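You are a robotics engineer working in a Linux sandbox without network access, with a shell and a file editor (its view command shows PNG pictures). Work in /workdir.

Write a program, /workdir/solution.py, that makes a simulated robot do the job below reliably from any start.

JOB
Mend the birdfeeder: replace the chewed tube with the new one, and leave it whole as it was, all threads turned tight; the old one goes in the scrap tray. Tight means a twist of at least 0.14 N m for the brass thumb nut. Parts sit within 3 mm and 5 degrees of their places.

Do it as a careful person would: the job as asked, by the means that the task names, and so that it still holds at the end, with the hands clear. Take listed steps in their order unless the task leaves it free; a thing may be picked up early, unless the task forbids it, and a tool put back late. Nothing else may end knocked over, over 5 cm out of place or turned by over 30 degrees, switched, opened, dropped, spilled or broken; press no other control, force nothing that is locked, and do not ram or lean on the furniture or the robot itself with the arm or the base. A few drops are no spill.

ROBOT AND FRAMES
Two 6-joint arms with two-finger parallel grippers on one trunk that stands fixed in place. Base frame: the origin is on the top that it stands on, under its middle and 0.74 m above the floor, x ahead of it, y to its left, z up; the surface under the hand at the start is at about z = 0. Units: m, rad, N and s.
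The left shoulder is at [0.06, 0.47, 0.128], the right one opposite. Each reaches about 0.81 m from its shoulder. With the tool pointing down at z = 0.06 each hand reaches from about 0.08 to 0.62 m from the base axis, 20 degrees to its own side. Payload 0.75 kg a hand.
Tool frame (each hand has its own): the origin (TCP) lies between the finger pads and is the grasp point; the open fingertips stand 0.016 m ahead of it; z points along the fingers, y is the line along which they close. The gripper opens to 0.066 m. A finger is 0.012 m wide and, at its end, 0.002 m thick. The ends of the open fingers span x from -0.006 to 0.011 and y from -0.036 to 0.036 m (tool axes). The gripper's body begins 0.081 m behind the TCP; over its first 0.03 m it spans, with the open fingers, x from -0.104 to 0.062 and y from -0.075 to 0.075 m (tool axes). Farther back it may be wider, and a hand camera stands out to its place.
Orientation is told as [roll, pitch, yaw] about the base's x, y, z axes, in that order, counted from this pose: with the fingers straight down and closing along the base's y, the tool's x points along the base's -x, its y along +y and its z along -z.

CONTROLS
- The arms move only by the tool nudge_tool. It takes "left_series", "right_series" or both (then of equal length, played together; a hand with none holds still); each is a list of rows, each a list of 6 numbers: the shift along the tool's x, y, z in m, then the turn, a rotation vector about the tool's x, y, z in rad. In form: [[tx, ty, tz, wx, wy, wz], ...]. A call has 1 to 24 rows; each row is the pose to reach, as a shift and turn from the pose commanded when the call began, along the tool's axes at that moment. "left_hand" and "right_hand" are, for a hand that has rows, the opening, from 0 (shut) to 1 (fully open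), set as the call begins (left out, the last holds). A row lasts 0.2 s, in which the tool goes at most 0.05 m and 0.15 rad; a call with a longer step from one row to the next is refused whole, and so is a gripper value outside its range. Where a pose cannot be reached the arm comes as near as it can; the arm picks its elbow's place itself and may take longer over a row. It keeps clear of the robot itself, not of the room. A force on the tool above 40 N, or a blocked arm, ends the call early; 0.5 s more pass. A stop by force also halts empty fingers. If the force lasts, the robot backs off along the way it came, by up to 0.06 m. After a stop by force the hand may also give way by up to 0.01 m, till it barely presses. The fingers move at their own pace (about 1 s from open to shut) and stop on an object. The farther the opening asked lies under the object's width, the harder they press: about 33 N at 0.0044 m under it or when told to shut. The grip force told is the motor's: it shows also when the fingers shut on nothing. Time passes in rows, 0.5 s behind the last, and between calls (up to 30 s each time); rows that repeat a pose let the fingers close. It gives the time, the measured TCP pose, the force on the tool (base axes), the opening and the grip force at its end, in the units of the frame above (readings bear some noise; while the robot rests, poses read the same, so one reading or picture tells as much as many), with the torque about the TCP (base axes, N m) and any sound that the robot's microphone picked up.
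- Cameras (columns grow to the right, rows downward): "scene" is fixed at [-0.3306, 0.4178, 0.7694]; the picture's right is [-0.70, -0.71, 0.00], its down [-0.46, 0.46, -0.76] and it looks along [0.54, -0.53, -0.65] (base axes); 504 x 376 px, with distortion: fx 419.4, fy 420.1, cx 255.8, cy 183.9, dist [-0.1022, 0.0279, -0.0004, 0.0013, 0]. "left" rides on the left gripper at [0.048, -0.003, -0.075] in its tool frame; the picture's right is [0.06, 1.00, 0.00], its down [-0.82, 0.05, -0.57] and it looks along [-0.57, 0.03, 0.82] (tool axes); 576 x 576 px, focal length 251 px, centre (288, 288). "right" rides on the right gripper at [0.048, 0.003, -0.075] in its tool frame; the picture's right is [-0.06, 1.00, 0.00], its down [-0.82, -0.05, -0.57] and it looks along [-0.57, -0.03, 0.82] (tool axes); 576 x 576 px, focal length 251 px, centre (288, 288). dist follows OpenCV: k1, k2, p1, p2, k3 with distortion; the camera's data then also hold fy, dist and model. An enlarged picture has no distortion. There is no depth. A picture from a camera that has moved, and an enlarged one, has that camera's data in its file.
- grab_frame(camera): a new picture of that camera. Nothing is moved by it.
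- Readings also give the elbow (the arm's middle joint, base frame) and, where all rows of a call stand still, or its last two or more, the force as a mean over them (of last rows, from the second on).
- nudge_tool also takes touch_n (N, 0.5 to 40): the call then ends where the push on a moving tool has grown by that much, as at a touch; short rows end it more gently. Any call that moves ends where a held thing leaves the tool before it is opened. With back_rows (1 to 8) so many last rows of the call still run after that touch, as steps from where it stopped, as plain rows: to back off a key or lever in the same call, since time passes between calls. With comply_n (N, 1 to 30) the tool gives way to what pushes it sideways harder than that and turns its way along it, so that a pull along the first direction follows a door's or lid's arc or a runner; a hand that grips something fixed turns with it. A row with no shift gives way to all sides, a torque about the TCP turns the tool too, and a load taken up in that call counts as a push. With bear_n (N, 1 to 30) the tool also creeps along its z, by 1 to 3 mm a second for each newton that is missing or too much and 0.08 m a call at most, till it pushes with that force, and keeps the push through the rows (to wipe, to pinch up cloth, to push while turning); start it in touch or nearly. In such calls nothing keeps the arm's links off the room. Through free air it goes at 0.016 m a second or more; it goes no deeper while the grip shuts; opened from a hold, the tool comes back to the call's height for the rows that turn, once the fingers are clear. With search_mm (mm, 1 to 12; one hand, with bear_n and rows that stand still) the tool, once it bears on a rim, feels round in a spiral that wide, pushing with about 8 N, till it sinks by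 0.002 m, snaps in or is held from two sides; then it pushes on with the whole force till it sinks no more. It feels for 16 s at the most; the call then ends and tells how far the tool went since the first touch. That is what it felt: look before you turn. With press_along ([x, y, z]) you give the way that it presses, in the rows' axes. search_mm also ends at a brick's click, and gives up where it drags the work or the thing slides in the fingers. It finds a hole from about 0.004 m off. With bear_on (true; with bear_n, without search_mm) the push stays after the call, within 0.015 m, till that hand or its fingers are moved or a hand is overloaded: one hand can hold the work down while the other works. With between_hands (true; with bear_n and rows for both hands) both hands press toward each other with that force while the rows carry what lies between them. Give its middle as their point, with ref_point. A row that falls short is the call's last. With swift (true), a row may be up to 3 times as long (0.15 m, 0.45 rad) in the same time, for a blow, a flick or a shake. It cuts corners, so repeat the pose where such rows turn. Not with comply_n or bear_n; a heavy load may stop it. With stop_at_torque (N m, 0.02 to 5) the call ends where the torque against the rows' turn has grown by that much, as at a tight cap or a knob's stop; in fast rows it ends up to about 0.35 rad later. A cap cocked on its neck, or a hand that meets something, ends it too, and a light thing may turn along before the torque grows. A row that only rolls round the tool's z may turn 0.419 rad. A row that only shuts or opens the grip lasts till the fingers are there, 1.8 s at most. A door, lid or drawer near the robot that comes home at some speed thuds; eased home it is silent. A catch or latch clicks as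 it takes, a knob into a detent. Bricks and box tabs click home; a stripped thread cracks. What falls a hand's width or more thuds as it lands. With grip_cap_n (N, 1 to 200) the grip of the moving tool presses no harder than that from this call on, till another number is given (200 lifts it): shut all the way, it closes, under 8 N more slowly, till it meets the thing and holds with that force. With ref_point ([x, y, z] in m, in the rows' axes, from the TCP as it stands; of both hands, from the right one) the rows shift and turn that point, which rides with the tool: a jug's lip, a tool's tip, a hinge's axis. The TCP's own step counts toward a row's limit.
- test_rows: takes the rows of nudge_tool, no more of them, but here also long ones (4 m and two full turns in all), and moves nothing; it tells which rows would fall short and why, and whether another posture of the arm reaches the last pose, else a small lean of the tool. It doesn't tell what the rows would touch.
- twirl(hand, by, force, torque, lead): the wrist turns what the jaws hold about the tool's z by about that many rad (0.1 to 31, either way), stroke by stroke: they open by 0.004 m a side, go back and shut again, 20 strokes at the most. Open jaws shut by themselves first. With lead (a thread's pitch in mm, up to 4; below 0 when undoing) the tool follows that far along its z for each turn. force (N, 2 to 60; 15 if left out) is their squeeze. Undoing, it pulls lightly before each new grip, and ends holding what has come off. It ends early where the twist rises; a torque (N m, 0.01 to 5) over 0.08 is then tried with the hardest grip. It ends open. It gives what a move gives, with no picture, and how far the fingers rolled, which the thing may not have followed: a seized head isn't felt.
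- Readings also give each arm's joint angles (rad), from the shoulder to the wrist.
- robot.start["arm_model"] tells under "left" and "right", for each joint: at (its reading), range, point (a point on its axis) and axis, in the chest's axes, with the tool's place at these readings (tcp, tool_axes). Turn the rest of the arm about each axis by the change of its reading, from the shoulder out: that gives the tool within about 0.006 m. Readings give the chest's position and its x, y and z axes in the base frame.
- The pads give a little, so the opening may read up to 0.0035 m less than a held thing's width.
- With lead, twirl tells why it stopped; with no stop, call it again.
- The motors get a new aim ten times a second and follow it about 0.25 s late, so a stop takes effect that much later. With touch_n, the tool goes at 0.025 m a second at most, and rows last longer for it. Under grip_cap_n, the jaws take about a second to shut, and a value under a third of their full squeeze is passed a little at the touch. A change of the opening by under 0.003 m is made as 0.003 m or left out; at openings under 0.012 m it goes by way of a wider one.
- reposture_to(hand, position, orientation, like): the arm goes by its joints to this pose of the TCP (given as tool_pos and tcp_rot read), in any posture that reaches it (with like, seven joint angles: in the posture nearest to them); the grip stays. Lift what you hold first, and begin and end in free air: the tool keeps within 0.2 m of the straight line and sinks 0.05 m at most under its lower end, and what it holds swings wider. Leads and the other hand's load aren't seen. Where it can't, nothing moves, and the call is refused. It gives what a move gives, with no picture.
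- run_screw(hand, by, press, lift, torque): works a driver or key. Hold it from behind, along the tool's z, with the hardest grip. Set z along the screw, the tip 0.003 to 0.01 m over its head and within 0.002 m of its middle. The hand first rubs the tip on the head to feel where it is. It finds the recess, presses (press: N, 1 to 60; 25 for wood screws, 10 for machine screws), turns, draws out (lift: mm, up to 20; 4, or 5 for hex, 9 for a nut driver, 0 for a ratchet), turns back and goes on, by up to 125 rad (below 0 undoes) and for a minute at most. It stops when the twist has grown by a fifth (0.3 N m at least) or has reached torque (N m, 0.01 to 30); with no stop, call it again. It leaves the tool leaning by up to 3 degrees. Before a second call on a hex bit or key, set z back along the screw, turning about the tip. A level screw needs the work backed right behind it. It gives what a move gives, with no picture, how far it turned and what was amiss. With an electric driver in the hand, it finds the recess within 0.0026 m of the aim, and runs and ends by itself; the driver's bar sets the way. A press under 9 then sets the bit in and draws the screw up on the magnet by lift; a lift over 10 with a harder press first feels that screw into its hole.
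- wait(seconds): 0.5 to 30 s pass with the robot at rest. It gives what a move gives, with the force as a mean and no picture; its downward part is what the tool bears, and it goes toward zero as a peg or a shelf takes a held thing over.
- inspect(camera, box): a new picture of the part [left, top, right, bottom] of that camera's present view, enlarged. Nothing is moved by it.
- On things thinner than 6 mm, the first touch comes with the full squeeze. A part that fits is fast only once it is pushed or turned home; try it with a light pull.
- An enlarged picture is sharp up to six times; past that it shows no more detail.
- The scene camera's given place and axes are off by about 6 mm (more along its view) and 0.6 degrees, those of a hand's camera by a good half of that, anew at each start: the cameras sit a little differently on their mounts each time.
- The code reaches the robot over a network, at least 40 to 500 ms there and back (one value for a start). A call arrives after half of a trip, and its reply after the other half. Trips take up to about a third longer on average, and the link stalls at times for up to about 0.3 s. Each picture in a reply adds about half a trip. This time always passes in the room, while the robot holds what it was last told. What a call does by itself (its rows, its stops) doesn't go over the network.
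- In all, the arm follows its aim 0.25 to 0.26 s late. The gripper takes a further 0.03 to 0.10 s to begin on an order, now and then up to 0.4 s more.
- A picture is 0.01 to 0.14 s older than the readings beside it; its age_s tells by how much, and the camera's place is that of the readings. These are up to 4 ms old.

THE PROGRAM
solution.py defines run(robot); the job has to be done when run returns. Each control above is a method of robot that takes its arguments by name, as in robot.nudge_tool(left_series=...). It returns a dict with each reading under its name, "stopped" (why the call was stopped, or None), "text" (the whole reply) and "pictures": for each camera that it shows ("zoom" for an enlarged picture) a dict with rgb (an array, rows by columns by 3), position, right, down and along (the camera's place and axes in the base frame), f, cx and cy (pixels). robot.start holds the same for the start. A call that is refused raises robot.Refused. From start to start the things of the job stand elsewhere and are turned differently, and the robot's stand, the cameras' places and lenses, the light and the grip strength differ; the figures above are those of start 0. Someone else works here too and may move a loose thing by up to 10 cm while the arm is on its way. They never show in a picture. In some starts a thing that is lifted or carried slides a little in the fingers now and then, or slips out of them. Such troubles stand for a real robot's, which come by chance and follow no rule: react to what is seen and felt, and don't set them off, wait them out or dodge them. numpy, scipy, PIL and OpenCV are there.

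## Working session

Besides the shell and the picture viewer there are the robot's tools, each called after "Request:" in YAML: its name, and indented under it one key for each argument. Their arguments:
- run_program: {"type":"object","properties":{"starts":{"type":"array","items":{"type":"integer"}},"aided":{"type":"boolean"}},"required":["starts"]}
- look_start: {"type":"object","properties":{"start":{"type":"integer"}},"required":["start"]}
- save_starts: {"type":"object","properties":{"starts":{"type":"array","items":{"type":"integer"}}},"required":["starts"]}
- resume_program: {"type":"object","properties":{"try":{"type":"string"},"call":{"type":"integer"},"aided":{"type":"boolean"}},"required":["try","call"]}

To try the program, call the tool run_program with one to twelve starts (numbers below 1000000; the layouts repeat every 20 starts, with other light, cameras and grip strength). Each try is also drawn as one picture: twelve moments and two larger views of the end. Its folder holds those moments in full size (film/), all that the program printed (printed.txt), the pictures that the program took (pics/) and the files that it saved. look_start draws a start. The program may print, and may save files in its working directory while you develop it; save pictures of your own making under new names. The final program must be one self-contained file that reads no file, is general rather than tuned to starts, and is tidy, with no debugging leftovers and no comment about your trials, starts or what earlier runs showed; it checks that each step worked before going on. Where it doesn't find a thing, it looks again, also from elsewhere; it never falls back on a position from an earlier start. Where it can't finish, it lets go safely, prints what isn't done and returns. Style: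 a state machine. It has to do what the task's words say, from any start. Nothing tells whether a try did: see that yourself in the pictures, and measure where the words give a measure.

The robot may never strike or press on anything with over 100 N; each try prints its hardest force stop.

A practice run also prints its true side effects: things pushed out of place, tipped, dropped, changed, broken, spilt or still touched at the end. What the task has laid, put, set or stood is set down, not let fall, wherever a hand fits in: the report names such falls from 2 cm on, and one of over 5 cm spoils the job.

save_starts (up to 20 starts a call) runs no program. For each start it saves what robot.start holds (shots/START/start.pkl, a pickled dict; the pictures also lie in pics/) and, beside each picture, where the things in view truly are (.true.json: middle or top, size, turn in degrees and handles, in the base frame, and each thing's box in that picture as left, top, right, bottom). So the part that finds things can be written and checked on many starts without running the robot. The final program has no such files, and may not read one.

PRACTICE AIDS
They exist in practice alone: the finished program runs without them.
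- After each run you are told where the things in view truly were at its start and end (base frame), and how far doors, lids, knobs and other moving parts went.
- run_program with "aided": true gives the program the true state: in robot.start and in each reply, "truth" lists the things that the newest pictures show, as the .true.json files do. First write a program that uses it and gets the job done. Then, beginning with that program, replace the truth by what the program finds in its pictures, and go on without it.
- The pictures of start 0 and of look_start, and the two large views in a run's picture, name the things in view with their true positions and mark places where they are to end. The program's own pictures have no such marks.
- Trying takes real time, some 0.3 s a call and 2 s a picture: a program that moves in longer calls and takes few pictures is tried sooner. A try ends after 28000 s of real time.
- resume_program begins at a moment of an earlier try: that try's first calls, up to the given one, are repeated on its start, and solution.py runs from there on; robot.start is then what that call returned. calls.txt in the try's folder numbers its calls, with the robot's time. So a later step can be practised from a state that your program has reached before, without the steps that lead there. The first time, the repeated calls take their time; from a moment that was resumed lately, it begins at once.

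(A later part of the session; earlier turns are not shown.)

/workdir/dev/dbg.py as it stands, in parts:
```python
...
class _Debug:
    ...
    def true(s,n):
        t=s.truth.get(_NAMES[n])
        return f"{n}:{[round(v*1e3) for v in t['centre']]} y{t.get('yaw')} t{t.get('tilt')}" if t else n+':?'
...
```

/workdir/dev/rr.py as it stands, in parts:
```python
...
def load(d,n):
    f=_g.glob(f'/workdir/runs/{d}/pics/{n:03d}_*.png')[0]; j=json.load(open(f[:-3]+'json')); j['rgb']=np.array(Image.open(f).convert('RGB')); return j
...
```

```bash
cd /workdir; cat dev/src/59_job.py
```

```text
# ---------------------------------------------------------------- the job

State = enum.Enum("State", "SURVEY CALIBRATE CHOOSE REACH GRASP UNSCREW LIFT CARRY LOWER SEAT RELEASE SCREW_ON "
                           "TIGHTEN INSPECT RESTORE RECOVER SEARCH GIVE_UP WITHDRAW END")

THREAD_LENGTH = 0.004
MOST_SLIDE = 0.011
MOST_DRIFT = 0.035
MOST_TROUBLES = 14
MOST_ERRANDS = 30


class Job:
    """The state machine. Each state is a method that checks its own work and gives the next state.

    The work is a series of errands, in each of which one arm brings one part to the table, the tray or the dish.
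    The arm on the tray's side, the scrapper, takes the chewed tube. The other one, the fitter, does the rest.
    """

    def __init__(self, robot):
        self.rig = Rig(robot)
        self.world, self.scout = self.rig.world, Scout(self.rig)
        self.overviews, self.planner, self.fitter, self.scrapper, self.home = [], None, None, None, None
        self.arm = self.thing = self.target = self.attitude = self.hold = self.goal = None
        self.placed, self.skipped, self.laid_down = set(), set(), set()
        self.tight, self.perch_yaw, self.lost, self.troubles, self.errands = False, None, None, 0, 0

    def run(self, state=State.SURVEY):
        while state is not State.END:
            DEBUG.state(self, state)
            try:
                state = getattr(self, state.name.lower())()
            except Exception as trouble:
                print(f"{state.name}: {trouble}")
                DEBUG.trouble(trouble)
                state = self.after_trouble(state, trouble)
        undone = [f"the {NAMES[thing]} is not in its place" for thing in PLACES if thing not in self.placed]
        undone += ["the thumb nut is not tight"] * (not self.tight) + ["the feeder has been shifted"] * self.shifted()
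        print("Not done: " + "; ".join(undone) if undone else "The feeder is mended.")

    def after_trouble(self, state, trouble):
        """Take note of what went wrong, so that it is not tried the same way again and again."""
        weight = trouble.weight if isinstance(trouble, Trouble) else 1
        self.troubles += weight
        if isinstance(trouble, Missing):
            self.lost = trouble.thing
        elif state is State.LOWER:
            self.planner.mishaps += [self.hand_goal(0)] * weight
        elif state in (State.REACH, State.GRASP) and self.hold is not None:
            self.planner.mishaps += [self.world.pose(self.thing) @ self.hold] * weight
        if state in (State.GIVE_UP, State.WITHDRAW):
            return State(state.value + 1)
        if self.troubles > MOST_TROUBLES:
            return State.GIVE_UP
        return State.SURVEY if state in (State.SURVEY, State.CALIBRATE) else State.RECOVER

    # -- where things are

    def feeder(self):
        return ["dish"] + self.world.held_by("dish")

    def seat_error(self, thing):
        """How far a part is off the rod's axis, and how far above its seat."""
        place = (inv(self.world.pose("dish")) @ self.world.pose(thing))[:3, 3]
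        return norm(place[:2]), place[2] - PARTS[thing].seat

    def slide(self):
        """How far the held part has slid in the fingers."""
        part = PARTS[self.thing]
        return norm(apply(self.world.pose(self.thing), UP * part.height) - apply(self.arm.pose, part.pinch))

    def shifted(self):
        """Whether the feeder has left the place where the work on it began."""
        return self.home is not None and bool(norm(self.world.pose("dish")[:3, 3] - self.home) > MOST_DRIFT)

    def scrapped(self):
        """Whether both ends of the chewed tube are within the tray's walls."""
        ends = apply(inv(self.world.pose("tray")) @ self.world.pose("old"), np.outer((0, SIZES["old"][1]), UP))
        return abs(ends[:, :2]).max() < 0.085

    def hinders(self, thing, due):
        """Whether a loose part rests on another, or lies where the due one would meet it or shut it in."""
        near = self.seat_error(thing)[0] < (0.07 if (thing, due) == ("nut", "new") else 0.16)
        return self.world.holder[thing] is None and (near or self.world.pose(thing)[2, 3] > 0.05)

    def watch(self):
        """Look at the errand's part, at the feeder with both hands. Either may have shifted since the last look.

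        A held tube has to show in all views, because from above it looks much the same when it has swung.
        """
        world, thing = self.world, self.thing
        at_feeder = self.seat_error(thing)[0] < 0.03
        others = [other for other in self.feeder() if other != thing and at_feeder]
        hands = [self.arm.hand, self.idle.hand][:1 + at_feeder]
        enough = all if thing in TUBES and world.holder[thing] in HANDS else any
        if world.holder[thing] in HANDS or lean(world.pose(thing)) > 4 * DEG:
            shift = spread(1, 1, 1.5, thing in TUBES)
        elif world.holder[thing] == "dish":
            shift = spread(0.2, 0.4, 0.2, 2 * (thing in TUBES))
        else:
            shift = spread(2, 0, 0, 2 * (thing in TUBES))
        for slack in (1, 4):
            world.loosen("dish", slack * spread(2 * at_feeder, 0))
            world.loosen(thing, slack * shift)
            views = [self.scout.look(hand, [thing] + others) for hand in hands]
            seen, shown = set().union(*views), enough(thing in view for view in views)
            if shown and (len(seen) > 1 or not at_feeder):
                return
            world.doubt(0.1)
        raise Missing("dish" if shown or (at_feeder and not seen) else thing)

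    def check_line(self):
        if self.seat_error(self.thing)[0] > 0.014:
            raise Trouble(f"the {NAMES[self.thing]} is out of line with the rod")

    # -- what to do next

    def open_errands(self):
        """What may be done next, the most pressing first: (part, where to)."""
        world, order = self.world, list(PLACES)
        due = next((thing for thing in order if thing not in self.placed | self.skipped), None)
        if due is None:
            return [("nut", "dish")] * (not self.tight)
        later = order[order.index(due) + 1:]
        above = [thing for thing in later if world.holder[thing] == "dish"]
        if above and "dish" in (world.holder[due], PLACES[due]):
            return [(above[-1], None)]
        if due == "old":
            return [("old", "tray")]
        rescues = [(thing, None) for thing in later if self.hinders(thing, due)]
        return rescues + [(due, None if lying(world.pose(due)) else "dish")]

    def do_without(self, thing):
        """The mending can go on without a chewed tube that is off the feeder, but without nothing else."""
        if thing != "old" or self.world.holder["old"] == "dish":
            return State.GIVE_UP
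        self.skipped.add("old")
        return State.CHOOSE

    def end_attitudes(self):
        """The ways to put the errand's part down, each with the effort that it leaves for later.

        The nut rights itself from a small lean. What is hard to stand up is first laid down in a better place.
        """
        thing, pose = self.thing, self.world.pose(self.thing)
        if not lying(pose):
            return [(np.eye(4), 0)]
        laid = [(tipped(thing, 90 * DEG) @ upright((0, 0), yaw=rolled_by(pose)), 20)]
        if thing == "old":
            return laid
        return ([(np.eye(4), 0)] + [(tipped(thing, 15 * DEG), 6)] * (thing == "nut")
                + laid * (thing not in self.laid_down))

    def goals(self, attitude):
        """The poses at which the errand's part may end."""
        yaws = np.arange(0, 360, 15) * DEG
        if self.target is None:
            place = self.planner.parking(self.arm, self.thing)
            if lying(attitude):
                yaws = [self.arm.facing(place) + (1 - self.arm.side) * np.pi / 2]
        else:
            height = PARTS[self.thing].seat if self.target == "dish" else 0.004
            place = apply(self.world.pose(self.target), UP * height)
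            if self.thing == "new":
                yaws = [self.perch_yaw, self.perch_yaw + np.pi]
        return [upright(place, place[2], yaw) @ attitude for yaw in yaws]

    def plan(self, arm):
        """Find the easiest way for that arm to run the errand. Tells whether there is one."""
        self.arm, self.attitude, self.hold, least = arm, np.eye(4), None, np.inf
        if self.thing == "nut" and self.world.holder["nut"] == "dish":
            return True
        for attitude, later in self.end_attitudes():
            effort, hold = self.planner.grasp(arm, self.thing, self.goals(attitude))
            if effort + later < least:
                self.attitude, self.hold, least = attitude, hold, effort + later
        return self.hold is not None

    def hand_goal(self, height):
        """The hand's pose that holds the part so far above its goal."""
        grasp = inv(self.world.pose(self.thing)) @ self.arm.pose
        return raised(self.world.pose(self.target) @ self.goal @ grasp, height)

    # -- moves that the states share

    @property
    def idle(self):
        return self.fitter if self.arm is self.scrapper else self.scrapper

    def stand_by(self, arm, distance=0.22, height=0.19, tilt=0.5):
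        """Bring a hand to where it sees the feeder from its own side."""
        dish = self.world.pose("dish")[:3, 3]
        way = (arm.chain.shoulder - dish) * (1, 1, 0)
        place = dish + min(distance, norm(way) - 0.18) * unit(way) + UP * height
        arm.visit(arm.over(place, tilt=tilt), CRUISE)

    def mid_roll(self):
        """The fitter's roll over the feeder about which half turns keep the hand off the trunk."""
        dish = self.world.pose("dish")[:3, 3]
        return np.clip(wrapped(self.fitter.facing(dish) - heading(dish)), -1.1, 1.1)

    def close_fingers(self):
        width = self.arm.grip(0)
        if abs(width - PARTS[self.thing].width) > (0.0022 if self.thing == "nut" else 0.004):
            raise Trouble(f"the fingers closed to {width / MM:.1f} mm instead of on the {NAMES[self.thing]}")

    def holding(self):
        """Whether the errand's part was picked up and is still between the fingers."""
        return self.world.holder.get(self.thing) in HANDS and self.arm.grip(0) > 0.002

    def press(self, depth):
        self.arm.move(raised(self.arm.pose, -depth), step=0.004, bear=True)

    def grip_nut(self, way):
        """Take the nut on the rod afresh, with room in the wrist for half a turn that way."""
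        arm, part, roll = self.arm, PARTS["nut"], self.mid_roll() - way * np.pi / 2
        arm.grip(part.opening)
        arm.roll(roll - arm.rolled)
        self.watch()
        arm.settle(arm.over(apply(self.world.pose("nut"), UP * (part.height + part.pinch[2])), roll), 0.0013)
        self.close_fingers()

    def let_go(self, holder):
        """Open the fingers and rise. The part counts as resting on that holder from now on."""
        self.arm.ease()
        self.arm.grip(PARTS[self.thing].opening)
        if self.world.holder[self.thing] != holder:
            pose = self.world.pose(self.thing)
            if not lying(pose):
                pose = upright(pose[:2, 3], pose[2, 3] if holder else 0, heading(pose[:, 0]))
            self.world.put(self.thing, pose, spread(1.5, 1, holder == "dish", 3 * (self.thing in TUBES)), holder)
        self.arm.move(raised(self.arm.pose, 0.05), step=0.012)

    def put_aside(self):
        """Set the held part down on the bare table by feel, however it hangs in the fingers."""
        arm, here = self.arm, self.arm.pose[:3, 3]
        place = self.planner.parking(arm, self.thing) + UP * (SIZES[self.thing][1] + 0.025)
        arm.travel(frame(place, turn(UP * (arm.facing(place) - arm.facing(here))) @ arm.pose[:3, :3]),
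                   aloft(self.thing, arm.pose)[2, 3])
        arm.feel_down()
        self.let_go(None)

    # -- the states

    def survey(self):
        """Find the feeder and the tray, and take the pictures from which the table is mapped."""
        world, scout = self.world, self.scout
        world.forget()
        world.put("dish", np.eye(4), spread(0, 0))
        for thing, deviations in (("old", spread(1, 0.2)), ("roof", spread(0.5, 0.3, 0.1)),
                                  ("nut", spread(0.3, 0.3, 0.1))):
            world.put(thing, frame(UP * PARTS[thing].seat), deviations, "dish")
        scout.go_to(LOOKOUTS[1])
        for hand, arm in self.rig.arms.items():
            world.see(self.rig.picture(hand, arm.pose[:3, 3], 0.05), [hand])
        self.overviews = [self.rig.picture(camera) for camera in CAMERAS]
        scout.find("dish")
        for camera in CAMERAS:
            self.overviews.append(self.rig.picture(camera))
            scout.align(self.overviews[-1], "dish")
        scout.find("tray")
        self.scrapper, self.fitter = sorted(
            self.rig.arms.values(), key=lambda arm: norm(arm.chain.shoulder - world.pose("tray")[:3, 3]))
        world.doubt(0.25)
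        return State.CALIBRATE

    def calibrate(self):
        """See the feeder from several poses of both hands, which tells where the hands truly are."""
        world, scout, seen = self.world, self.scout, []
        for arm in (self.scrapper, self.fitter):
            for view in ((0.12, 0.25, 0.0), (0.22, 0.19, 0.5)):
                self.stand_by(arm, *view)
                seen += scout.look(arm.hand, self.feeder())
        world.find_perches([scout.close_up(hand, "old", world.pose("old")) for hand in HANDS], "old")
        for swing in (1.4, 0, -1.4):
            goal = self.fitter.over(apply(world.pose("dish"), UP * CRUISE), self.mid_roll() - swing)
            self.fitter.travel(goal, CRUISE)
            seen += scout.look(self.fitter.hand, ["roof", "nut", "dish"])
        if seen.count("nut") < 5:
            raise Trouble("the feeder does not show where it should")
        scout.find("new")
        self.planner = Planner(world, Table(world, self.overviews))
        return State.CHOOSE

    def choose(self):
        """Choose the next errand, and the arm and the grasp for it."""
        errands, self.lost = self.open_errands(), None
        self.errands += 1
        if self.errands > MOST_ERRANDS:
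            return State.GIVE_UP
        if not errands:
            return State.INSPECT
        for errand in errands:
            self.thing, self.target = errand
            arms = (self.scrapper, self.fitter) if self.thing == "old" else (self.fitter, self.scrapper)
            if any(self.plan(arm) for arm in arms):
                return State.REACH
        if self.thing == "old" and self.scrapped():
            self.placed.add("old")
            return State.CHOOSE
        print(f"There is no way to carry the {NAMES[self.thing]}.")
        return self.do_without(self.thing)

    def reach(self):
        """Bring the open hand over the part and see that it is still there. The idle hand watches or makes room."""
        world, arm, thing = self.world, self.arm, self.thing
        if world.holder[thing] == "dish":
            self.stand_by(self.idle)
        elif norm((self.idle.pose - world.pose(thing))[:2, 3]) < 0.35:
            self.scout.go_to(LOOKOUTS[1], [self.idle])
        if thing == "nut" and world.holder["nut"] == "dish":
            way = 1 if self.target == "dish" and "nut" in self.placed else -1
            arm.travel(arm.over(apply(world.pose("nut"), UP * 0.06), self.mid_roll() - way * np.pi / 2), CRUISE)
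            return State.SCREW_ON if way > 0 else State.UNSCREW
        arm.travel(raised(world.pose(thing) @ self.hold, 0.09), CRUISE, gap=WIDE_OPEN)
        self.watch()
        arm.move(raised(world.pose(thing) @ self.hold, 0.04), step=0.01, gap=PARTS[thing].opening)
        self.watch()
        return State.GRASP

    def grasp(self):
        """Bring the fingers round the part and see that they close to its width."""
        world, arm, thing = self.world, self.arm, self.thing
        arm.settle(raised(world.pose(thing) @ self.hold, 0.036), 0.002)
        arm.move(world.pose(thing) @ self.hold, step=0.006)
        self.watch()
        arm.settle(world.pose(thing) @ self.hold, 0.0025 if thing in TUBES else 0.0012)
        if thing == "old" and self.perch_yaw is None:
            self.perch_yaw = heading(world.pose("old")[:, 0])
        self.close_fingers()
        return State.LIFT

    def unscrew(self):
        """Undo the nut by half turns, bearing on it so that the feeder stays put, till it has stopped rising."""
        self.tight, spare = False, 3
        for _ in range(24):
            self.grip_nut(-1)
            if self.home is None:
                self.home = self.world.pose("dish")[:3, 3]
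            risen = self.seat_error("nut")[1]
            DEBUG.note("   risen", risen * 1e3, DEBUG.true("nut"), DEBUG.true("dish"))
            slow = 0.5 * (risen < 0.0007)
            self.press(0.009 if slow else 0.003)
            if slow:
                self.arm.roll(-slow, 0.1)
            self.arm.roll(slow - np.pi)
            self.arm.ease()
            spare -= risen > THREAD_LENGTH - 0.0008
            if not spare:
                return State.LIFT
        raise Trouble("the thumb nut does not come undone")

    def lift(self):
        """Draw the part straight up and see that it came, and that the rest of the feeder did not.

        A tube that has slid down in the fingers would catch the rod, so it is put back to be taken anew.
        """
        world, arm, thing, start = self.world, self.arm, self.thing, self.arm.pose
        holder, place = world.holder[thing], world.pose(thing)
        self.placed.discard(thing)
        world.put(thing, place, spread(1.5, 1, 2, 2 * (thing in TUBES)), arm.hand)
        arm.move(aloft(thing, start), step=0.012)
        try:
            self.watch()
        except Missing as missing:
            if missing.thing == "dish":
                arm.move(start, step=0.006)
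                self.let_go("dish")
            raise
        if thing in TUBES and not lying(place) and self.slide() > MOST_SLIDE:
            arm.move(place @ inv(world.pose(thing)) @ arm.pose, step=0.006, bear=True)
            self.let_go(holder)
            raise Trouble(f"the {NAMES[thing]} has slid too far in the fingers")
        return State.CARRY

    def carry(self):
        """Bring the part over its goal, and see that both are as they should be."""
        world, arm, thing = self.world, self.arm, self.thing
        roll = self.mid_roll() - np.pi / 2 if (thing, self.target) == ("nut", "dish") else 0
        grasp = inv(world.pose(thing)) @ arm.pose
        _, goal = self.planner.placing(arm, thing, grasp, self.goals(self.attitude), roll, spare=0)
        if goal is None:
            self.lost = thing
            raise Trouble(f"the {NAMES[thing]} has slid too far in the fingers")
        self.goal = inv(world.pose(self.target)) @ goal
        if self.target == "dish":
            self.stand_by(self.idle)
        over = aloft(thing, self.hand_goal(0))
        arm.travel(over, over[2, 3])
        self.watch()
        if self.target == "tray":
            world.loosen("tray", spread(3, 0, 0, 2))
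            if not any(self.scout.look(camera, ["tray"], least=0.35) for camera in (arm.hand, "scene")):
                raise Missing("tray")
        return State.SEAT if self.target == "dish" else State.LOWER

    def lower(self):
        """Set the part on the table or into the tray, and feel that it got there."""
        self.arm.move(self.hand_goal(0.02), step=0.015)
        self.watch()
        self.arm.move(self.hand_goal(-0.004), step=0.004, bear=True)
        short = (self.arm.pose - self.hand_goal(0))[2, 3]
        DEBUG.note("   short", short * 1e3)
        if short > 0.008:
            raise Trouble(f"something is in the way of the {NAMES[self.thing]}")
        return State.RELEASE

    def seat(self):
        """Line the part up with the rod, slide it down and see that it went all the way.

        A part that has slid far in the fingers goes to the table first, to be taken anew.
        """
        world, arm, thing, part = self.world, self.arm, self.thing, PARTS[self.thing]
        hover = part.entry - part.seat + 0.004
        if self.slide() > MOST_SLIDE:
            self.target = None
            raise Trouble(f"the {NAMES[thing]} has slid too far in the fingers")
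        if thing == "new":
            self.check_line()
            world.find_perches([self.scout.close_up(hand, thing, world.pose(thing)) for hand in HANDS], thing)
            arm.move(self.hand_goal(hover + 0.015), step=0.02)
            self.watch()
            self.check_line()
        for _ in range(3):
            if not arm.settle(self.hand_goal(hover), part.tolerance, (inv(arm.pose) @ world.pose(thing))[:3, 3]):
                break
            self.watch()
            self.check_line()
        rest = THREAD_LENGTH * (thing == "nut")
        arm.move(self.hand_goal(rest - 0.003), step=0.002 if thing == "nut" else 0.004, bear=True)
        self.watch()
        aside, above = self.seat_error(thing)
        DEBUG.note("   seat", aside * 1e3, above * 1e3, lean(world.pose(thing)) / DEG, DEBUG.true(thing))
        if aside > 0.0028 or above > rest + (0.001 if thing == "nut" else 0.002):
            raise Trouble(f"the {NAMES[thing]} did not go into its place")
        if thing == "nut":
            # A third of a turn, where the wrist allows it, starts the nut on its thread before it is let go.
            nut, grasp = raised(world.pose("nut"), -0.003), inv(world.pose("nut")) @ arm.pose
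            sweep = [nut @ inv(spin) @ grasp for spin in YAWS[:9]]
            arm.move(*itertools.takewhile(arm.reaches, sweep), bear=True)
        return State.RELEASE

    def release(self):
        """Let go, rise and see that the part stays."""
        self.let_go(self.target)
        self.watch()
        if self.target:
            self.placed.add(self.thing)
        elif lying(self.attitude):
            self.laid_down.add(self.thing)
        return State.CHOOSE

    def screw_on(self):
        """Run the nut down by half turns till it meets the roof. If it will not, it has to be set on anew."""
        for stroke in range(16):
            self.grip_nut(1)
            above = self.seat_error("nut")[1]
            DEBUG.note("   above", above * 1e3, DEBUG.true("nut"), DEBUG.true("dish"))
            if stroke > 4 and above > THREAD_LENGTH - 0.001:
                break
            near = above < 0.0012
            self.press(0.007 if near else 0.003)
            met = self.arm.roll(np.pi, 0.135 if near else 0.3, stop_at_torque=0.08)
            self.arm.ease()
            if met and near:
                return State.TIGHTEN
        self.placed.discard("nut")
        raise Trouble("the thumb nut does not run down its thread")

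    def tighten(self):
        """Turn the nut on in small steps till two readings in a row are well above the 0.14 N m asked for.

        The hand keeps bearing down, so that the feeder does not turn along. The fingers may slip on the nut
        before the first mark is reached, so each new grip asks for a little less.
        """
        for enough in np.linspace(0.24, 0.195, 4):
            self.grip_nut(1)
            self.press(0.0045)
            twists = [0.0]
            while len(twists) <= 8 and not self.tight:
                self.arm.roll(0.06, sink=0.001 * (self.arm.push < 7))
                twists.append(self.arm.torque)
                self.tight = min(twists[-2:]) > enough
            DEBUG.say("   twists", twists[1:])
            self.arm.ease()
            self.world.loosen("dish", spread(3, 0))
            if self.tight:
                print(f"The thumb nut took a twist of {min(twists[-2:]):.2f} N m.")
                self.let_go("dish")
                return State.INSPECT
        raise Trouble("the thumb nut does not get tight")

    def inspect(self):
        """See that the chewed tube is in the tray and, from both sides, that the feeder is whole."""
        world, scout = self.world, self.scout
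        for arm in self.rig.arms.values():
            self.stand_by(arm)
        world.loosen("dish", spread(2, 0))
        for thing in world.held_by("dish"):
            world.loosen(thing, spread(0.5, 0.5, 0.5))
        seen = {thing for hand in HANDS for thing in scout.look(hand, self.feeder(), least=0.35)}
        DEBUG.note("   final", seen, *(np.array(self.seat_error(t)) * 1e3 for t in ("new", "roof", "nut")))
        for thing in ("new", "roof", "nut"):
            aside, above = self.seat_error(thing)
            if thing not in seen:
                raise Missing(thing if seen else "dish")
            if aside > 0.004 or above > 0.003:
                self.placed.discard(thing)
                raise Trouble(f"the {NAMES[thing]} does not sit right")
        if "old" in self.placed:
            scout.go_to(LOOKOUTS[0], [self.scrapper])
            world.loosen("old", spread(3, 0))
            if not (any(scout.look(camera, ["old"], least=0.35) for camera in (self.scrapper.hand, "scene"))
                    and self.scrapped()):
                raise Missing("old")
        return State.RESTORE if self.shifted() else State.WITHDRAW

    def restore(self):
        """Carry the whole feeder by its nut back to where it stood. The next inspection sees that it got there.

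        Fingers that slide up onto the nut's ring may turn it, so it counts as tight only if they stayed put.
        """
        world, arm, dish = self.world, self.fitter, self.world.pose("dish")
        self.arm, self.thing = arm, "nut"
        self.stand_by(self.idle)
        arm.travel(arm.over(apply(world.pose("nut"), UP * 0.06), self.mid_roll()), CRUISE)
        self.grip_nut(0)
        way = frame(self.home - dish[:3, 3])
        goal, self.tight = way @ arm.pose, False
        arm.move(raised(arm.pose, 0.015), raised(goal, 0.015), goal, step=0.005)
        self.tight = arm.gap > 0.9 * PARTS["nut"].width
        world.put("dish", way @ dish, spread(3, 0.2))
        self.let_go("dish")
        return State.CHOOSE

    def recover(self):
        """Back off from a step that went wrong. A search needs empty hands."""
        arm = self.arm
        if self.holding():
            arm.move(arm.risen(aloft(self.thing, arm.pose)[2, 3] + 0.025), step=0.012)
            if not self.lost:
                return State.CARRY
            self.put_aside()
        elif self.world.holder[self.thing] in HANDS:
            self.lost = self.thing
            self.world.put(self.thing, upright(arm.pose[:2, 3]), spread(0, 0))
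        arm.grip(max(arm.gap + 0.01, PARTS[self.thing].opening))
        arm.move(arm.risen(CRUISE), step=0.015)
        return State.SEARCH if self.lost else State.CHOOSE

    def search(self):
        """Find what was lost. A part that fell is set down anew, even if it fell into its place."""
        world, thing = self.world, self.lost
        self.placed.discard(thing)
        self.laid_down.discard(thing)
        try:
            self.scout.find(thing)
        except NotFound as trouble:
            print(f"SEARCH: {trouble}")
            return self.do_without(thing)
        if thing in PARTS and self.seat_error(thing)[0] < 0.026 and not lying(world.pose(thing)):
            world.put(thing, world.pose(thing), spread(2, 2, 2, 5 * (thing in TUBES)), "dish")
        return State.CHOOSE

    def give_up(self):
        """Leave nothing in the hands."""
        if self.holding():
            self.put_aside()
        for arm in self.rig.arms.values():
            arm.grip(WIDE_OPEN)
        return State.WITHDRAW

    def withdraw(self):
        self.scout.go_to(LOOKOUTS[1], [arm for arm in self.rig.arms.values() if not self.world.held_by(arm.hand)])
        return State.END


def run(robot):
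    DEBUG.begin(robot)
    Job(robot).run()
```

```bash
cd /workdir; ls runs/037_start7212; cat runs/037_start7212/printed.txt | cut -c1-200 | tail -30; tail -5 runs/037_start7212/calls.txt | cut -c1-220; ls runs/037_start7212/film
```

```text
calls.txt
film
film.png
pics
printed.txt
solution.py
REACH: the thumb nut is not where it was
The thumb nut took a twist of 0.26 N m.
The feeder is mended.
432 797.9 s inspect
433 802.5 s nudge_tool
434 802.8 s inspect
435 808.1 s nudge_tool
436 812.2 s nudge_tool
00_0s.png
01_19s.png
02_90s.png
03_121s.png
04_161s.png
05_200s.png
06_280s.png
07_346s.png
08_435s.png
09_530s.png
10_732s.png
11_812s.png
```

```bash
cd /workdir; awk '{print}' runs/037_start7212/calls.txt | sed -n '255,436p' | awk '{printf "%s:%s:%s ", $1,$2,substr($4,1,3)}'; echo; cat dev/src/50_robot.py; ls runs/037_start7212/pics | tail -70 | tr '\n' ' '
```

```text
255:503.5:ins 256:505.0:nud 257:506.3:nud 258:508.7:nud 259:508.9:ins 260:509.6:ins 261:514.1:nud 262:516.5:nud 263:516.7:ins 264:517.2:ins 265:518.6:nud 266:521.8:nud 267:525.5:nud 268:529.4:nud 269:529.7:gra 270:530.1:gra 271:530.5:gra 272:531.2:ins 273:535.2:nud 274:535.5:ins 275:539.4:nud 276:543.8:nud 277:544.0:ins 278:546.8:nud 279:547.1:ins 280:550.3:nud 281:552.8:nud 282:553.1:ins 283:554.8:nud 284:559.4:nud 285:559.6:ins 286:563.4:nud 287:567.7:nud 288:570.0:nud 289:570.3:ins 290:571.3:ins 291:575.0:nud 292:575.3:ins 293:576.3:ins 294:578.7:nud 295:578.9:ins 296:580.0:ins 297:585.0:nud 298:587.3:nud 299:588.3:nud 300:589.6:nud 301:592.0:nud 302:592.2:ins 303:593.1:ins 304:598.6:nud 305:599.8:nud 306:600.7:nud 307:601.0:ins 308:601.9:ins 309:605.4:nud 310:607.0:nud 311:607.9:nud 312:611.0:nud 313:611.9:nud 314:613.2:nud 315:615.6:nud 316:615.8:ins 317:616.7:ins 318:618.8:nud 319:619.8:nud 320:623.1:nud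 321:624.1:nud 322:625.5:nud 323:627.8:nud 324:628.0:ins 325:628.9:ins 326:632.4:nud 327:635.4:nud 328:636.9:nud 329:637.9:nud 330:642.0:nud 331:643.0:nud 332:644.3:nud 333:646.7:nud 334:647.0:ins 335:647.9:ins 336:651.6:nud 337:653.0:nud 338:653.9:nud 339:658.6:nud 340:659.5:nud 341:660.9:nud 342:663.2:nud 343:663.5:ins 344:664.5:ins 345:666.6:nud 346:667.5:nud 347:671.3:nud 348:672.2:nud 349:673.6:nud 350:675.9:nud 351:676.2:ins 352:677.1:ins 353:680.7:nud 354:682.2:nud 355:683.2:nud 356:686.5:nud 357:687.5:nud 358:688.8:nud 359:691.2:nud 360:691.4:ins 361:692.4:ins 362:694.4:nud 363:695.4:nud 364:700.4:nud 365:701.3:nud 366:702.7:nud 367:705.1:nud 368:705.3:ins 369:706.3:ins 370:708.4:nud 371:709.6:nud 372:716.0:nud 373:716.9:nud 374:718.3:nud 375:720.6:nud 376:720.9:ins 377:721.8:ins 378:725.5:nud 379:727.0:nud 380:728.2:nud 381:730.9:nud 382:731.8:nud 383:733.2:nud 384:734.3:nud 385:734.6:ins 386:735.5:ins 387:739.1:nud 388:742.3:nud 389:745.4:nud 390:746.9:nud 391:748.1:nud 392:749.1:nud 393:750.0:nud 394:751.0:nud 395:752.0:nud 396:752.9:nud 397:753.8:nud 398:754.8:nud 399:755.7:nud 400:756.6:nud 401:758.0:nud 402:759.1:nud 403:759.4:ins 404:760.2:ins 405:762.2:nud 406:763.4:nud 407:764.3:nud 408:765.2:nud 409:766.2:nud 410:767.1:nud 411:768.1:nud 412:769.0:nud 413:770.0:nud 414:770.9:nud 415:771.9:nud 416:773.4:nud 417:774.6:nud 418:774.8:ins 419:775.9:ins 420:779.4:nud 421:780.8:nud 422:782.0:nud 423:782.9:nud 424:783.8:nud 425:784.8:nud 426:785.8:nud 427:787.1:nud 428:789.5:nud 429:794.7:nud 430:797.0:nud 431:797.3:ins 432:797.9:ins 433:802.5:nud 434:802.8:ins 435:808.1:nud 436:812.2:nud 


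# ---------------------------------------------------------------- the robot

class Trouble(Exception):
    """A step did not work. The message tells what is wrong, the weight how much it counts toward giving up."""

    weight = 1


class Blocked(Trouble):
    """The arm met something on its way."""

    weight = 4


class NotFound(Trouble):
    """A thing shows from none of the lookouts."""

    weight = 4


class Missing(Trouble):
    """A thing is not where it was."""

    def __init__(self, thing):
        super().__init__(f"the {NAMES[thing]} is not where it was")
        self.thing = thing


class Rig:
    """The robot's calls, with the readings and the pictures fed to the world."""

    def __init__(self, robot):
        self.robot, self.readings = robot, dict(robot.start)
        self.world = World(robot.start)
        self.whole = {camera: self.world.picture(camera, data) for camera, data in robot.start["pictures"].items()}
        self.arms = {hand: Arm(self, hand) for hand in HANDS}

    def call(self, control, **arguments):
        reply = getattr(self.robot, control)(**arguments)
        self.readings.update(reply)
        for hand in HANDS:
            if f"{hand}_tool_pos" in reply:
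                chain = self.world.chains[hand]
                tool = frame(reply[f"{hand}_tool_pos"], hand_axes(*reply[f"{hand}_tcp_rot"][::-1]))
                self.world.joints[hand] = chain.inverse(tool, np.array(reply[f"{hand}_joint angles"])[chain.live])
                self.world.gaps[hand] = reply[f"{hand}_finger_gap"]
        DEBUG.called(self, control, arguments, reply)
        return reply

    def picture(self, camera, centre=None, radius=0.0):
        """A new picture: the whole view, or the part that shows the given ball."""
        if centre is None:
            return self.world.picture(camera, self.call("grab_frame", camera=camera)["pictures"][camera])
        whole = self.whole[camera]
        eye = self.world.camera(camera, picture=None if camera in HANDS else whole)
        ball = centre + radius * unit(np.mgrid[-1:2, -1:2, -1:2].reshape(3, -1).T)
        pixels = np.clip(whole.pixels(apply(inv(eye), ball)), 0, whole.size)
        half = np.minimum(max(np.ptp(pixels, axis=0).max(), whole.size.max() / 5), whole.size) / 2
        middle = np.clip((pixels.min(0) + pixels.max(0)) / 2, half, whole.size - half)
        box = [int(round(value)) for value in (*(middle - half), *(middle + half))]
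        return self.world.picture(camera, self.call("inspect", camera=camera, box=box)["pictures"]["zoom"])


class Arm:
    """Moves one hand to true poses, through the arm's errors and the play that friction gives it."""

    def __init__(self, rig, hand):
        self.rig, self.world, self.hand = rig, rig.world, hand
        self.chain = self.world.chains[hand]
        self.side = np.sign(self.chain.shoulder[1])
        self.aim = self.at_ease()

    @property
    def joints(self):
        return self.world.joints[self.hand]

    @property
    def pose(self):
        return self.world.pose(self.hand)

    @property
    def gap(self):
        return self.world.gaps[self.hand]

    @property
    def push(self):
        return self.rig.readings[f"{self.hand}_force"][2]

    @property
    def torque(self):
        return self.rig.readings[f"{self.hand}_ft_torque"][2]

    @property
    def rolled(self):
        return self.joints[5] * np.sign(self.chain.axes[5] @ self.chain.tool[:3, 2])

    def facing(self, position):
        """The hand's yaw at that place with the wrist unturned."""
        return heading(position[:2] - self.chain.shoulder[:2])

    def over(self, position, roll=0.0, tilt=0.0):
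        """The pose at that place with the fingers tilted away from the shoulder and the wrist rolled."""
        return frame(position, hand_axes(self.facing(position), -tilt) @ turn(UP * roll))

    def wrist(self, pose):
        return apply(pose, (0, 0, -0.2)) - self.chain.shoulder

    def play_limits(self, joints):
        """Where each joint rests, from its aim, after it has turned up and after it has turned down."""
        stretch = norm(self.wrist(self.chain.forward(joints)[0])[:2]) - 0.35
        return (1e-3 * np.array([-3, -0.7 + 25 * stretch, 1.5, -1.8, -4.5, -3.5]),
                1e-3 * np.array([1.1, 32 + 103 * stretch, 17, 2, 3, 3.2]))

    def at_ease(self, joints=None):
        """The motors' aim with which the joints rest at these readings and friction bears nothing."""
        joints = self.joints if joints is None else joints
        up, down = self.play_limits(joints)
        return joints - up - (down - up) * (0.5, 0.58, 0.55, 0.5, 0.5, 0.5)

    def joints_for(self, pose, near=None):
        """The readings at which the hand truly has this pose, or None if it is out of reach."""
        joints = self.chain.inverse(pose, self.joints if near is None else near)
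        if norm(untwist(inv(pose) @ self.chain.forward(joints)[0])) > 5e-3:
            return None
        return joints - self.world.joint_error(self.hand, joints)

    def posture(self, pose):
        """The joint angles, with the forearm untwisted, that come closest to the pose."""
        plain = self.chain.rest * (1, 1, 1, 0, 1, 0)
        plain[0] += self.chain.axes[0, 2] * (self.facing(pose[:3, 3]) - self.facing(self.chain.tool[:3, 3]))
        return self.chain.inverse(pose, plain)

    def reaches(self, pose):
        """Whether the hand can take the pose with some travel to spare in every joint."""
        joints = self.posture(pose)
        return (norm(untwist(inv(pose) @ self.chain.forward(joints)[0])) < 1e-3
                and abs(self.chain.limits - joints[:, None]).min() > 0.08)

    def path(self, *goals, step=0.03):
        """The joint readings along straight lines through the goals."""
        path, pose = [self.joints], self.pose
        for goal in goals:
            way = untwist(inv(pose) @ goal)
            count = int(max(norm(way[:3]) / step, norm(way[3:]) / 0.125)) + 1
            for i in range(count):
                path.append(self.joints_for(between(pose, goal, (i + 1) / count), path[-1]))
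                if path[-1] is None:
                    raise Trouble(f"the {self.hand} hand cannot reach its goal")
            pose = goal
        return path[1:]

    def move(self, *goals, step=0.03, **options):
        self.follow(self.path(*goals, step=step), **options)

    def risen(self, height):
        """The pose straight above at that height, or as near to it as the arm reaches."""
        poses = (raised(self.pose, rise) for rise in np.arange(height - self.pose[2, 3], 0, -0.005))
        return next((pose for pose in poses if self.reaches(pose)), self.pose)

    def travel(self, goal, height, **options):
        """Rise to that height, cross in front of the shoulder with the wrist turning the way it can, and sink."""
        first, last = self.risen(height), raised(goal, max(height - goal[2, 3], 0))
        postures = np.linspace(self.chain.inverse(first, self.joints), self.posture(last), 5)
        offsets = np.linspace(first[:3, 3], last[:3, 3], 5) - self.chain.shoulder
        offsets[:, 0] = np.maximum(offsets[:, 0], np.sqrt(np.maximum(0.18 ** 2 - offsets[:, 1] ** 2, 0)))
        crossing = [frame(self.chain.shoulder + offset, self.chain.forward(joints)[0][:3, :3])
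                    for offset, joints in zip(offsets, postures)]
        self.move(first, *crossing[1:-1], last, goal, **options)

    def visit(self, goal, height):
        """Travel to the goal with open fingers, unless the hand is about there."""
        way = untwist(inv(self.pose) @ goal)
        if norm(way[:3]) > 0.015 or norm(way[3:]) > 0.04:
            self.travel(goal, height, gap=WIDE_OPEN)

    def follow(self, path, gap=None, bear=False, **options):
        """Pass through these joint readings, taking up the play wherever a joint starts or turns round.

        The aim ends in the middle of the play, where the arm does not creep, unless it is to bear on.
        """
        reached, marks = self.joints, [self.aim]
        play = reached - self.aim
        for joints in path:
            going = abs(joints - reached) > 7e-4
            play = np.where(going, np.where(joints > reached, *self.play_limits(joints)), play)
            reached = np.where(going, joints, reached)
            marks.append(reached - play)
        if not bear:
            marks += marks[-1:] * min(len(path), 2) + [self.at_ease(reached)]
        aims = [self.chain.forward(marks[0])[0]]
        for mark in marks[1:]:
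            last, aim = aims[-1], self.chain.forward(mark)[0]
            way = untwist(inv(last) @ aim)
            count = int(max(norm(way[:3]) / 0.048, norm(way[3:]) / 0.145)) + 1
            aims += [between(last, aim, (i + 1) / count) for i in range(count)]
        while len(aims) > 1:
            count = len(aims) - 1 if len(aims) <= 25 else min(24, len(aims) - 9)
            stopped = self.rows([untwist(inv(aims[0]) @ aim) for aim in aims[1:count + 1]], gap, **options)
            if stopped:
                kind = Blocked if "force" in stopped or "blocked" in stopped else Trouble
                raise kind(f"the {self.hand} hand was stopped: {stopped}")
            aims = aims[count:]
        if not bear:
            if abs(self.joints - reached).max() > 0.12:
                self.aim = self.at_ease()
                raise Trouble(f"the {self.hand} hand fell short of its goal")
            self.aim += 0.4 * (self.at_ease() - self.aim)

    def ease(self):
        """Stop bearing on."""
        self.follow([])

    def run_up(self, joints):
        """Readings that have the hand straight above and, if possible, differ from these in every joint."""
        pose, points, axes = self.chain.forward(joints)
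        sideways = np.cross(axes, pose[:3, 3] - points)[:, :2].T
        change = np.array([0, -0.03, -0.03, -0.033, 0, 0.03])
        change[[0, 4]] = np.clip(np.linalg.pinv(sideways[:, [0, 4]]) @ -sideways @ change, (0.012, 0.022), 0.09)
        if norm(sideways @ change) > 0.005:
            return self.chain.inverse(raised(pose, 0.02), joints)
        return joints + change

    def settle(self, goal, tolerance, point=(0, 0, 0), tries=5):
        """Come down on the goal until that point of the tool's frame rests at its place.

        Joints that hardly turn stick and jump, so every joint is given a run-up. Tells whether it moved.
        """
        for attempt in range(tries):
            miss = apply(self.pose, point) - apply(goal, point)
            DEBUG.note("   miss", miss * 1e3)
            if norm(miss * (1, 1, 0.6)) < tolerance * 1.12 ** attempt and norm(untwist(inv(goal) @ self.pose)) < 0.04:
                return attempt > 0
            joints = self.path(goal)[-1]
            self.follow(list(np.linspace(self.run_up(joints), joints, 8)))
        return True

    def feel_down(self):
        """Sink in small steps till something bears the hand."""
        while self.pose[2, 3] > 0.025:
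            height = self.pose[2, 3]
            self.move(raised(self.pose, -0.008), step=0.004, bear=True)
            if height - self.pose[2, 3] < 0.003:
                break
        self.ease()

    def rows(self, rows, gap=None, **options):
        """Play rows as they are."""
        if gap is not None:
            options[f"{self.hand}_hand"] = min(gap / WIDE_OPEN, 1.0)
        options[f"{self.hand}_series"] = np.round(rows, 6).tolist()
        reply = self.rig.call("nudge_tool", **options)
        stopped = "out of reach" if "out of reach" in reply["text"] else reply["stopped"]
        start = self.chain.forward(self.aim)[0]
        for row in rows:
            self.aim = self.chain.inverse(start @ twist(row), self.aim)
        if stopped:
            self.aim = self.at_ease()
        return stopped

    def roll(self, angle, step=0.4, sink=0.0, **options):
        """Turn about the fingers' direction; a positive angle screws down."""
        count = int(abs(angle) / step) + 1
        return self.rows(np.outer(np.arange(1, count + 1) / count, (0, 0, sink, 0, 0, angle)), **options)

    def grip(self, gap):
        """Set the fingers, wait for them and give the opening they came to."""
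        self.rows(np.zeros((2, 6)), gap, grip_cap_n=200)
        return self.gap
324_zoom.json 324_zoom.png 325_zoom.json 325_zoom.png 327_zoom.json 327_zoom.png 328_zoom.json 328_zoom.png 330_zoom.json 330_zoom.png 331_zoom.json 331_zoom.png 338_zoom.json 338_zoom.png 339_zoom.json 339_zoom.png 343_zoom.json 343_zoom.png 344_zoom.json 344_zoom.png 352_zoom.json 352_zoom.png 353_zoom.json 353_zoom.png 361_zoom.json 361_zoom.png 362_zoom.json 362_zoom.png 371_zoom.json 371_zoom.png 372_zoom.json 372_zoom.png 381_zoom.json 381_zoom.png 382_zoom.json 382_zoom.png 389_zoom.json 389_zoom.png 390_zoom.json 390_zoom.png 398_zoom.json 398_zoom.png 399_zoom.json 399_zoom.png 407_zoom.json 407_zoom.png 408_zoom.json 408_zoom.png 415_zoom.json 415_zoom.png 416_zoom.json 416_zoom.png 425_zoom.json 425_zoom.png 426_zoom.json 426_zoom.png 443_zoom.json 443_zoom.png 444_zoom.json 444_zoom.png 459_zoom.json 459_zoom.png 460_zoom.json 460_zoom.png 472_zoom.json 472_zoom.png 473_zoom.json 473_zoom.png 475_zoom.json 475_zoom.png 
```

View /workdir/runs/037_start7212/film.png

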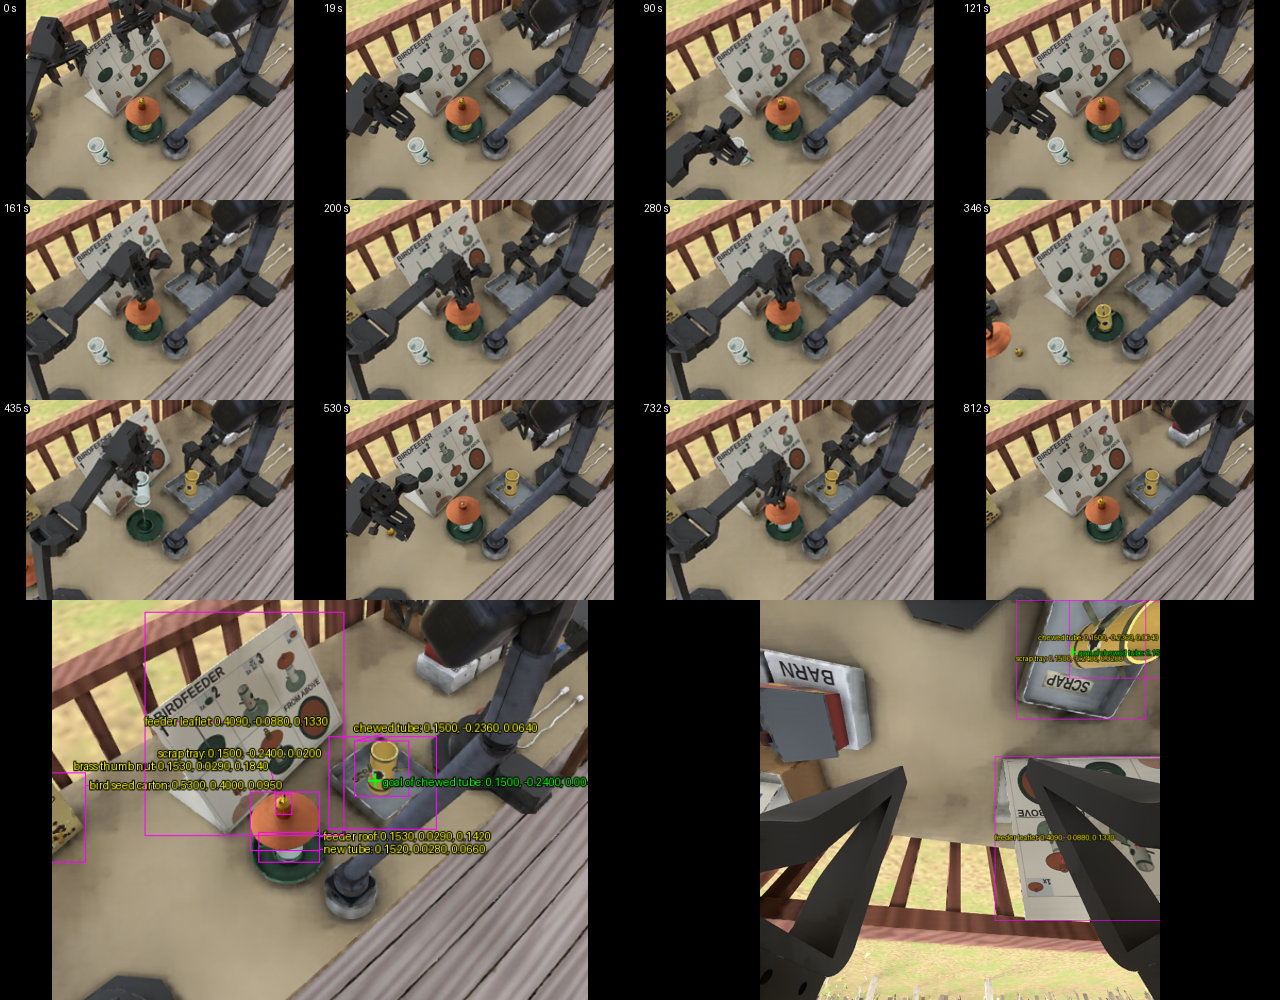

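```bash
cd /workdir; cat > solution.py <<'EOF'
def run(robot):
    seen = {}
    for camera in ("scene", "right"):
        for thing in robot.grab_frame(camera=camera)["truth"]:
            seen[thing["name"]] = thing
    for name, thing in seen.items():
        if any(word in name for word in ("dish", "tube", "roof", "nut")):
            print(name, {key: value for key, value in thing.items() if key not in ("name", "box", "size", "handles")})
EOF
grep -n "truth" dev/e0.py | head; python3 -c "
import json,glob
f=sorted(glob.glob('/workdir/shots/*/pics/*scene.true.json'))[0]
print(str(json.load(open(f)))[:600])"
```

```text
{'time_s': 0.0, 'things': [{'name': 'new tube', 'centre': [0.173, 0.26, 0.06], 'size': [0.122, 0.056, 0.12], 'yaw': -116.0, 'tilt': 0, 'foot_top_z': [0.0, 0.12], 'box': [97, 273, 160, 333]}, {'name': 'feeder roof', 'centre': [0.15, 0.03, 0.142], 'size': [0.13, 0.13, 0.046], 'yaw': -90.0, 'tilt': 0, 'foot_top_z': [0.119, 0.165], 'box': [191, 205, 254, 252]}, {'name': 'brass thumb nut', 'centre': [0.15, 0.03, 0.184], 'size': [0.026, 0.026, 0.038], 'yaw': -90.0, 'tilt': 0, 'foot_top_z': [0.165, 0.203], 'box': [214, 199, 228, 219]}, {'name': 'chewed tube', 'centre': [0.15, 0.03, 0.066], 'size': [0
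```

Request:
resume_program:
  try: "037_start7212"
  call: 303
  aided: true

```text
start 7212: the program ran to its end; ended at 594 s after 2 calls; force stops 0; side effects: none; picture: runs/038_start7212/film.png
truly, at the start (base frame, m): new tube middle [0.153, 0.238, 0.06], turned -163.0 degrees; feeder roof middle [0.15, 0.03, 0.142], turned -90.0 degrees; brass thumb nut middle [0.15, 0.03, 0.184], turned -90.0 degrees; chewed tube middle [0.15, 0.03, 0.066], turned -90.0 degrees; scrap top [0.15, -0.24, 0.004], turned -90.0 degrees; feeder leaflet middle [0.409, -0.088, 0.133], turned -79.0 degrees; feeder dish middle [0.15, 0.03, 0.086], turned -90.0 degrees; scrap tray middle [0.15, -0.24, 0.02], turned -90.0 degrees; bird seed carton middle [0.53, 0.4, 0.095], turned -78.0 degrees
truly, at the end (base frame, m): new tube middle [0.15, 0.027, 0.066], turned -111.0 degrees; feeder roof middle [0.151, 0.028, 0.142], turned -113.0 degrees; brass thumb nut middle [0.151, 0.028, 0.188], turned 164.0 degrees; chewed tube middle [0.15, -0.236, 0.064], turned -120.0 degrees; scrap top [0.15, -0.24, 0.004], turned -90.0 degrees; scrap tray middle [0.15, -0.24, 0.02], turned -90.0 degrees; feeder dish middle [0.151, 0.028, 0.086], turned -111.0 degrees; feeder leaflet middle [0.409, -0.088, 0.133], turned -79.0 degrees
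new tube {'centre': [0.15, 0.027, 0.066], 'yaw': -111.0, 'tilt': 0, 'foot_top_z': [0.006, 0.126]}
feeder roof {'centre': [0.151, 0.028, 0.142], 'yaw': -113.0, 'tilt': 0, 'foot_top_z': [0.119, 0.165]}
brass thumb nut {'centre': [0.151, 0.028, 0.188], 'yaw': 164.0, 'tilt': 0, 'foot_top_z': [0.169, 0.207]}
chewed tube {'centre': [0.15, -0.236, 0.064], 'yaw': -120.0, 'tilt': 0, 'foot_top_z': [0.004, 0.124]}
feeder dish {'centre': [0.151, 0.028, 0.086], 'yaw': -111.0, 'tilt': 0, 'foot_top_z': [0.0, 0.171]}
```

Request:
resume_program:
  try: "037_start7212"
  call: 386
  aided: true

```text
start 7212: the program ran to its end; ended at 736 s after 2 calls; force stops 0; side effects: none; picture: runs/039_start7212/film.png
truly, at the start (base frame, m): new tube middle [0.153, 0.238, 0.06], turned -163.0 degrees; feeder roof middle [0.15, 0.03, 0.142], turned -90.0 degrees; brass thumb nut middle [0.15, 0.03, 0.184], turned -90.0 degrees; chewed tube middle [0.15, 0.03, 0.066], turned -90.0 degrees; scrap top [0.15, -0.24, 0.004], turned -90.0 degrees; feeder leaflet middle [0.409, -0.088, 0.133], turned -79.0 degrees; feeder dish middle [0.15, 0.03, 0.086], turned -90.0 degrees; scrap tray middle [0.15, -0.24, 0.02], turned -90.0 degrees; bird seed carton middle [0.53, 0.4, 0.095], turned -78.0 degrees
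truly, at the end (base frame, m): new tube middle [0.152, 0.028, 0.066], turned -114.0 degrees; feeder roof middle [0.153, 0.028, 0.142], turned -117.0 degrees; brass thumb nut middle [0.152, 0.028, 0.184], turned 133.0 degrees; chewed tube middle [0.15, -0.236, 0.064], turned -120.0 degrees; scrap top [0.15, -0.24, 0.004], turned -90.0 degrees; feeder dish middle [0.152, 0.028, 0.086], turned -114.0 degrees; scrap tray middle [0.15, -0.24, 0.02], turned -90.0 degrees; feeder leaflet middle [0.409, -0.088, 0.133], turned -79.0 degrees
new tube {'centre': [0.152, 0.028, 0.066], 'yaw': -114.0, 'tilt': 0, 'foot_top_z': [0.006, 0.126]}
feeder roof {'centre': [0.153, 0.028, 0.142], 'yaw': -117.0, 'tilt': 0, 'foot_top_z': [0.119, 0.165]}
brass thumb nut {'centre': [0.152, 0.028, 0.184], 'yaw': 133.0, 'tilt': 0, 'foot_top_z': [0.165, 0.203]}
chewed tube {'centre': [0.15, -0.236, 0.064], 'yaw': -120.0, 'tilt': 0, 'foot_top_z': [0.004, 0.124]}
feeder dish {'centre': [0.152, 0.028, 0.086], 'yaw': -114.0, 'tilt': 0, 'foot_top_z': [0.0, 0.171]}
```

Request:
resume_program:
  try: "037_start7212"
  call: 432
  aided: true

```text
start 7212: the program ran to its end; ended at 799 s after 2 calls; force stops 0; side effects: none; picture: runs/040_start7212/film.png
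truly, at the start (base frame, m): new tube middle [0.153, 0.238, 0.06], turned -163.0 degrees; feeder roof middle [0.15, 0.03, 0.142], turned -90.0 degrees; brass thumb nut middle [0.15, 0.03, 0.184], turned -90.0 degrees; chewed tube middle [0.15, 0.03, 0.066], turned -90.0 degrees; scrap top [0.15, -0.24, 0.004], turned -90.0 degrees; feeder leaflet middle [0.409, -0.088, 0.133], turned -79.0 degrees; feeder dish middle [0.15, 0.03, 0.086], turned -90.0 degrees; scrap tray middle [0.15, -0.24, 0.02], turned -90.0 degrees; bird seed carton middle [0.53, 0.4, 0.095], turned -78.0 degrees
truly, at the end (base frame, m): new tube middle [0.152, 0.028, 0.066], turned -117.0 degrees; feeder roof middle [0.153, 0.029, 0.142], turned -120.0 degrees; brass thumb nut middle [0.153, 0.029, 0.184], turned 117.0 degrees; chewed tube middle [0.15, -0.236, 0.064], turned -120.0 degrees; scrap top [0.15, -0.24, 0.004], turned -90.0 degrees; scrap tray middle [0.15, -0.24, 0.02], turned -90.0 degrees; feeder dish middle [0.153, 0.029, 0.086], turned -117.0 degrees; feeder leaflet middle [0.409, -0.088, 0.133], turned -79.0 degrees
new tube {'centre': [0.152, 0.028, 0.066], 'yaw': -117.0, 'tilt': 0, 'foot_top_z': [0.006, 0.126]}
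feeder roof {'centre': [0.153, 0.029, 0.142], 'yaw': -120.0, 'tilt': 0, 'foot_top_z': [0.119, 0.165]}
brass thumb nut {'centre': [0.153, 0.029, 0.184], 'yaw': 117.0, 'tilt': 0, 'foot_top_z': [0.165, 0.203]}
chewed tube {'centre': [0.15, -0.236, 0.064], 'yaw': -120.0, 'tilt': 0, 'foot_top_z': [0.004, 0.124]}
feeder dish {'centre': [0.153, 0.029, 0.086], 'yaw': -117.0, 'tilt': 0, 'foot_top_z': [0.0, 0.171]}
```

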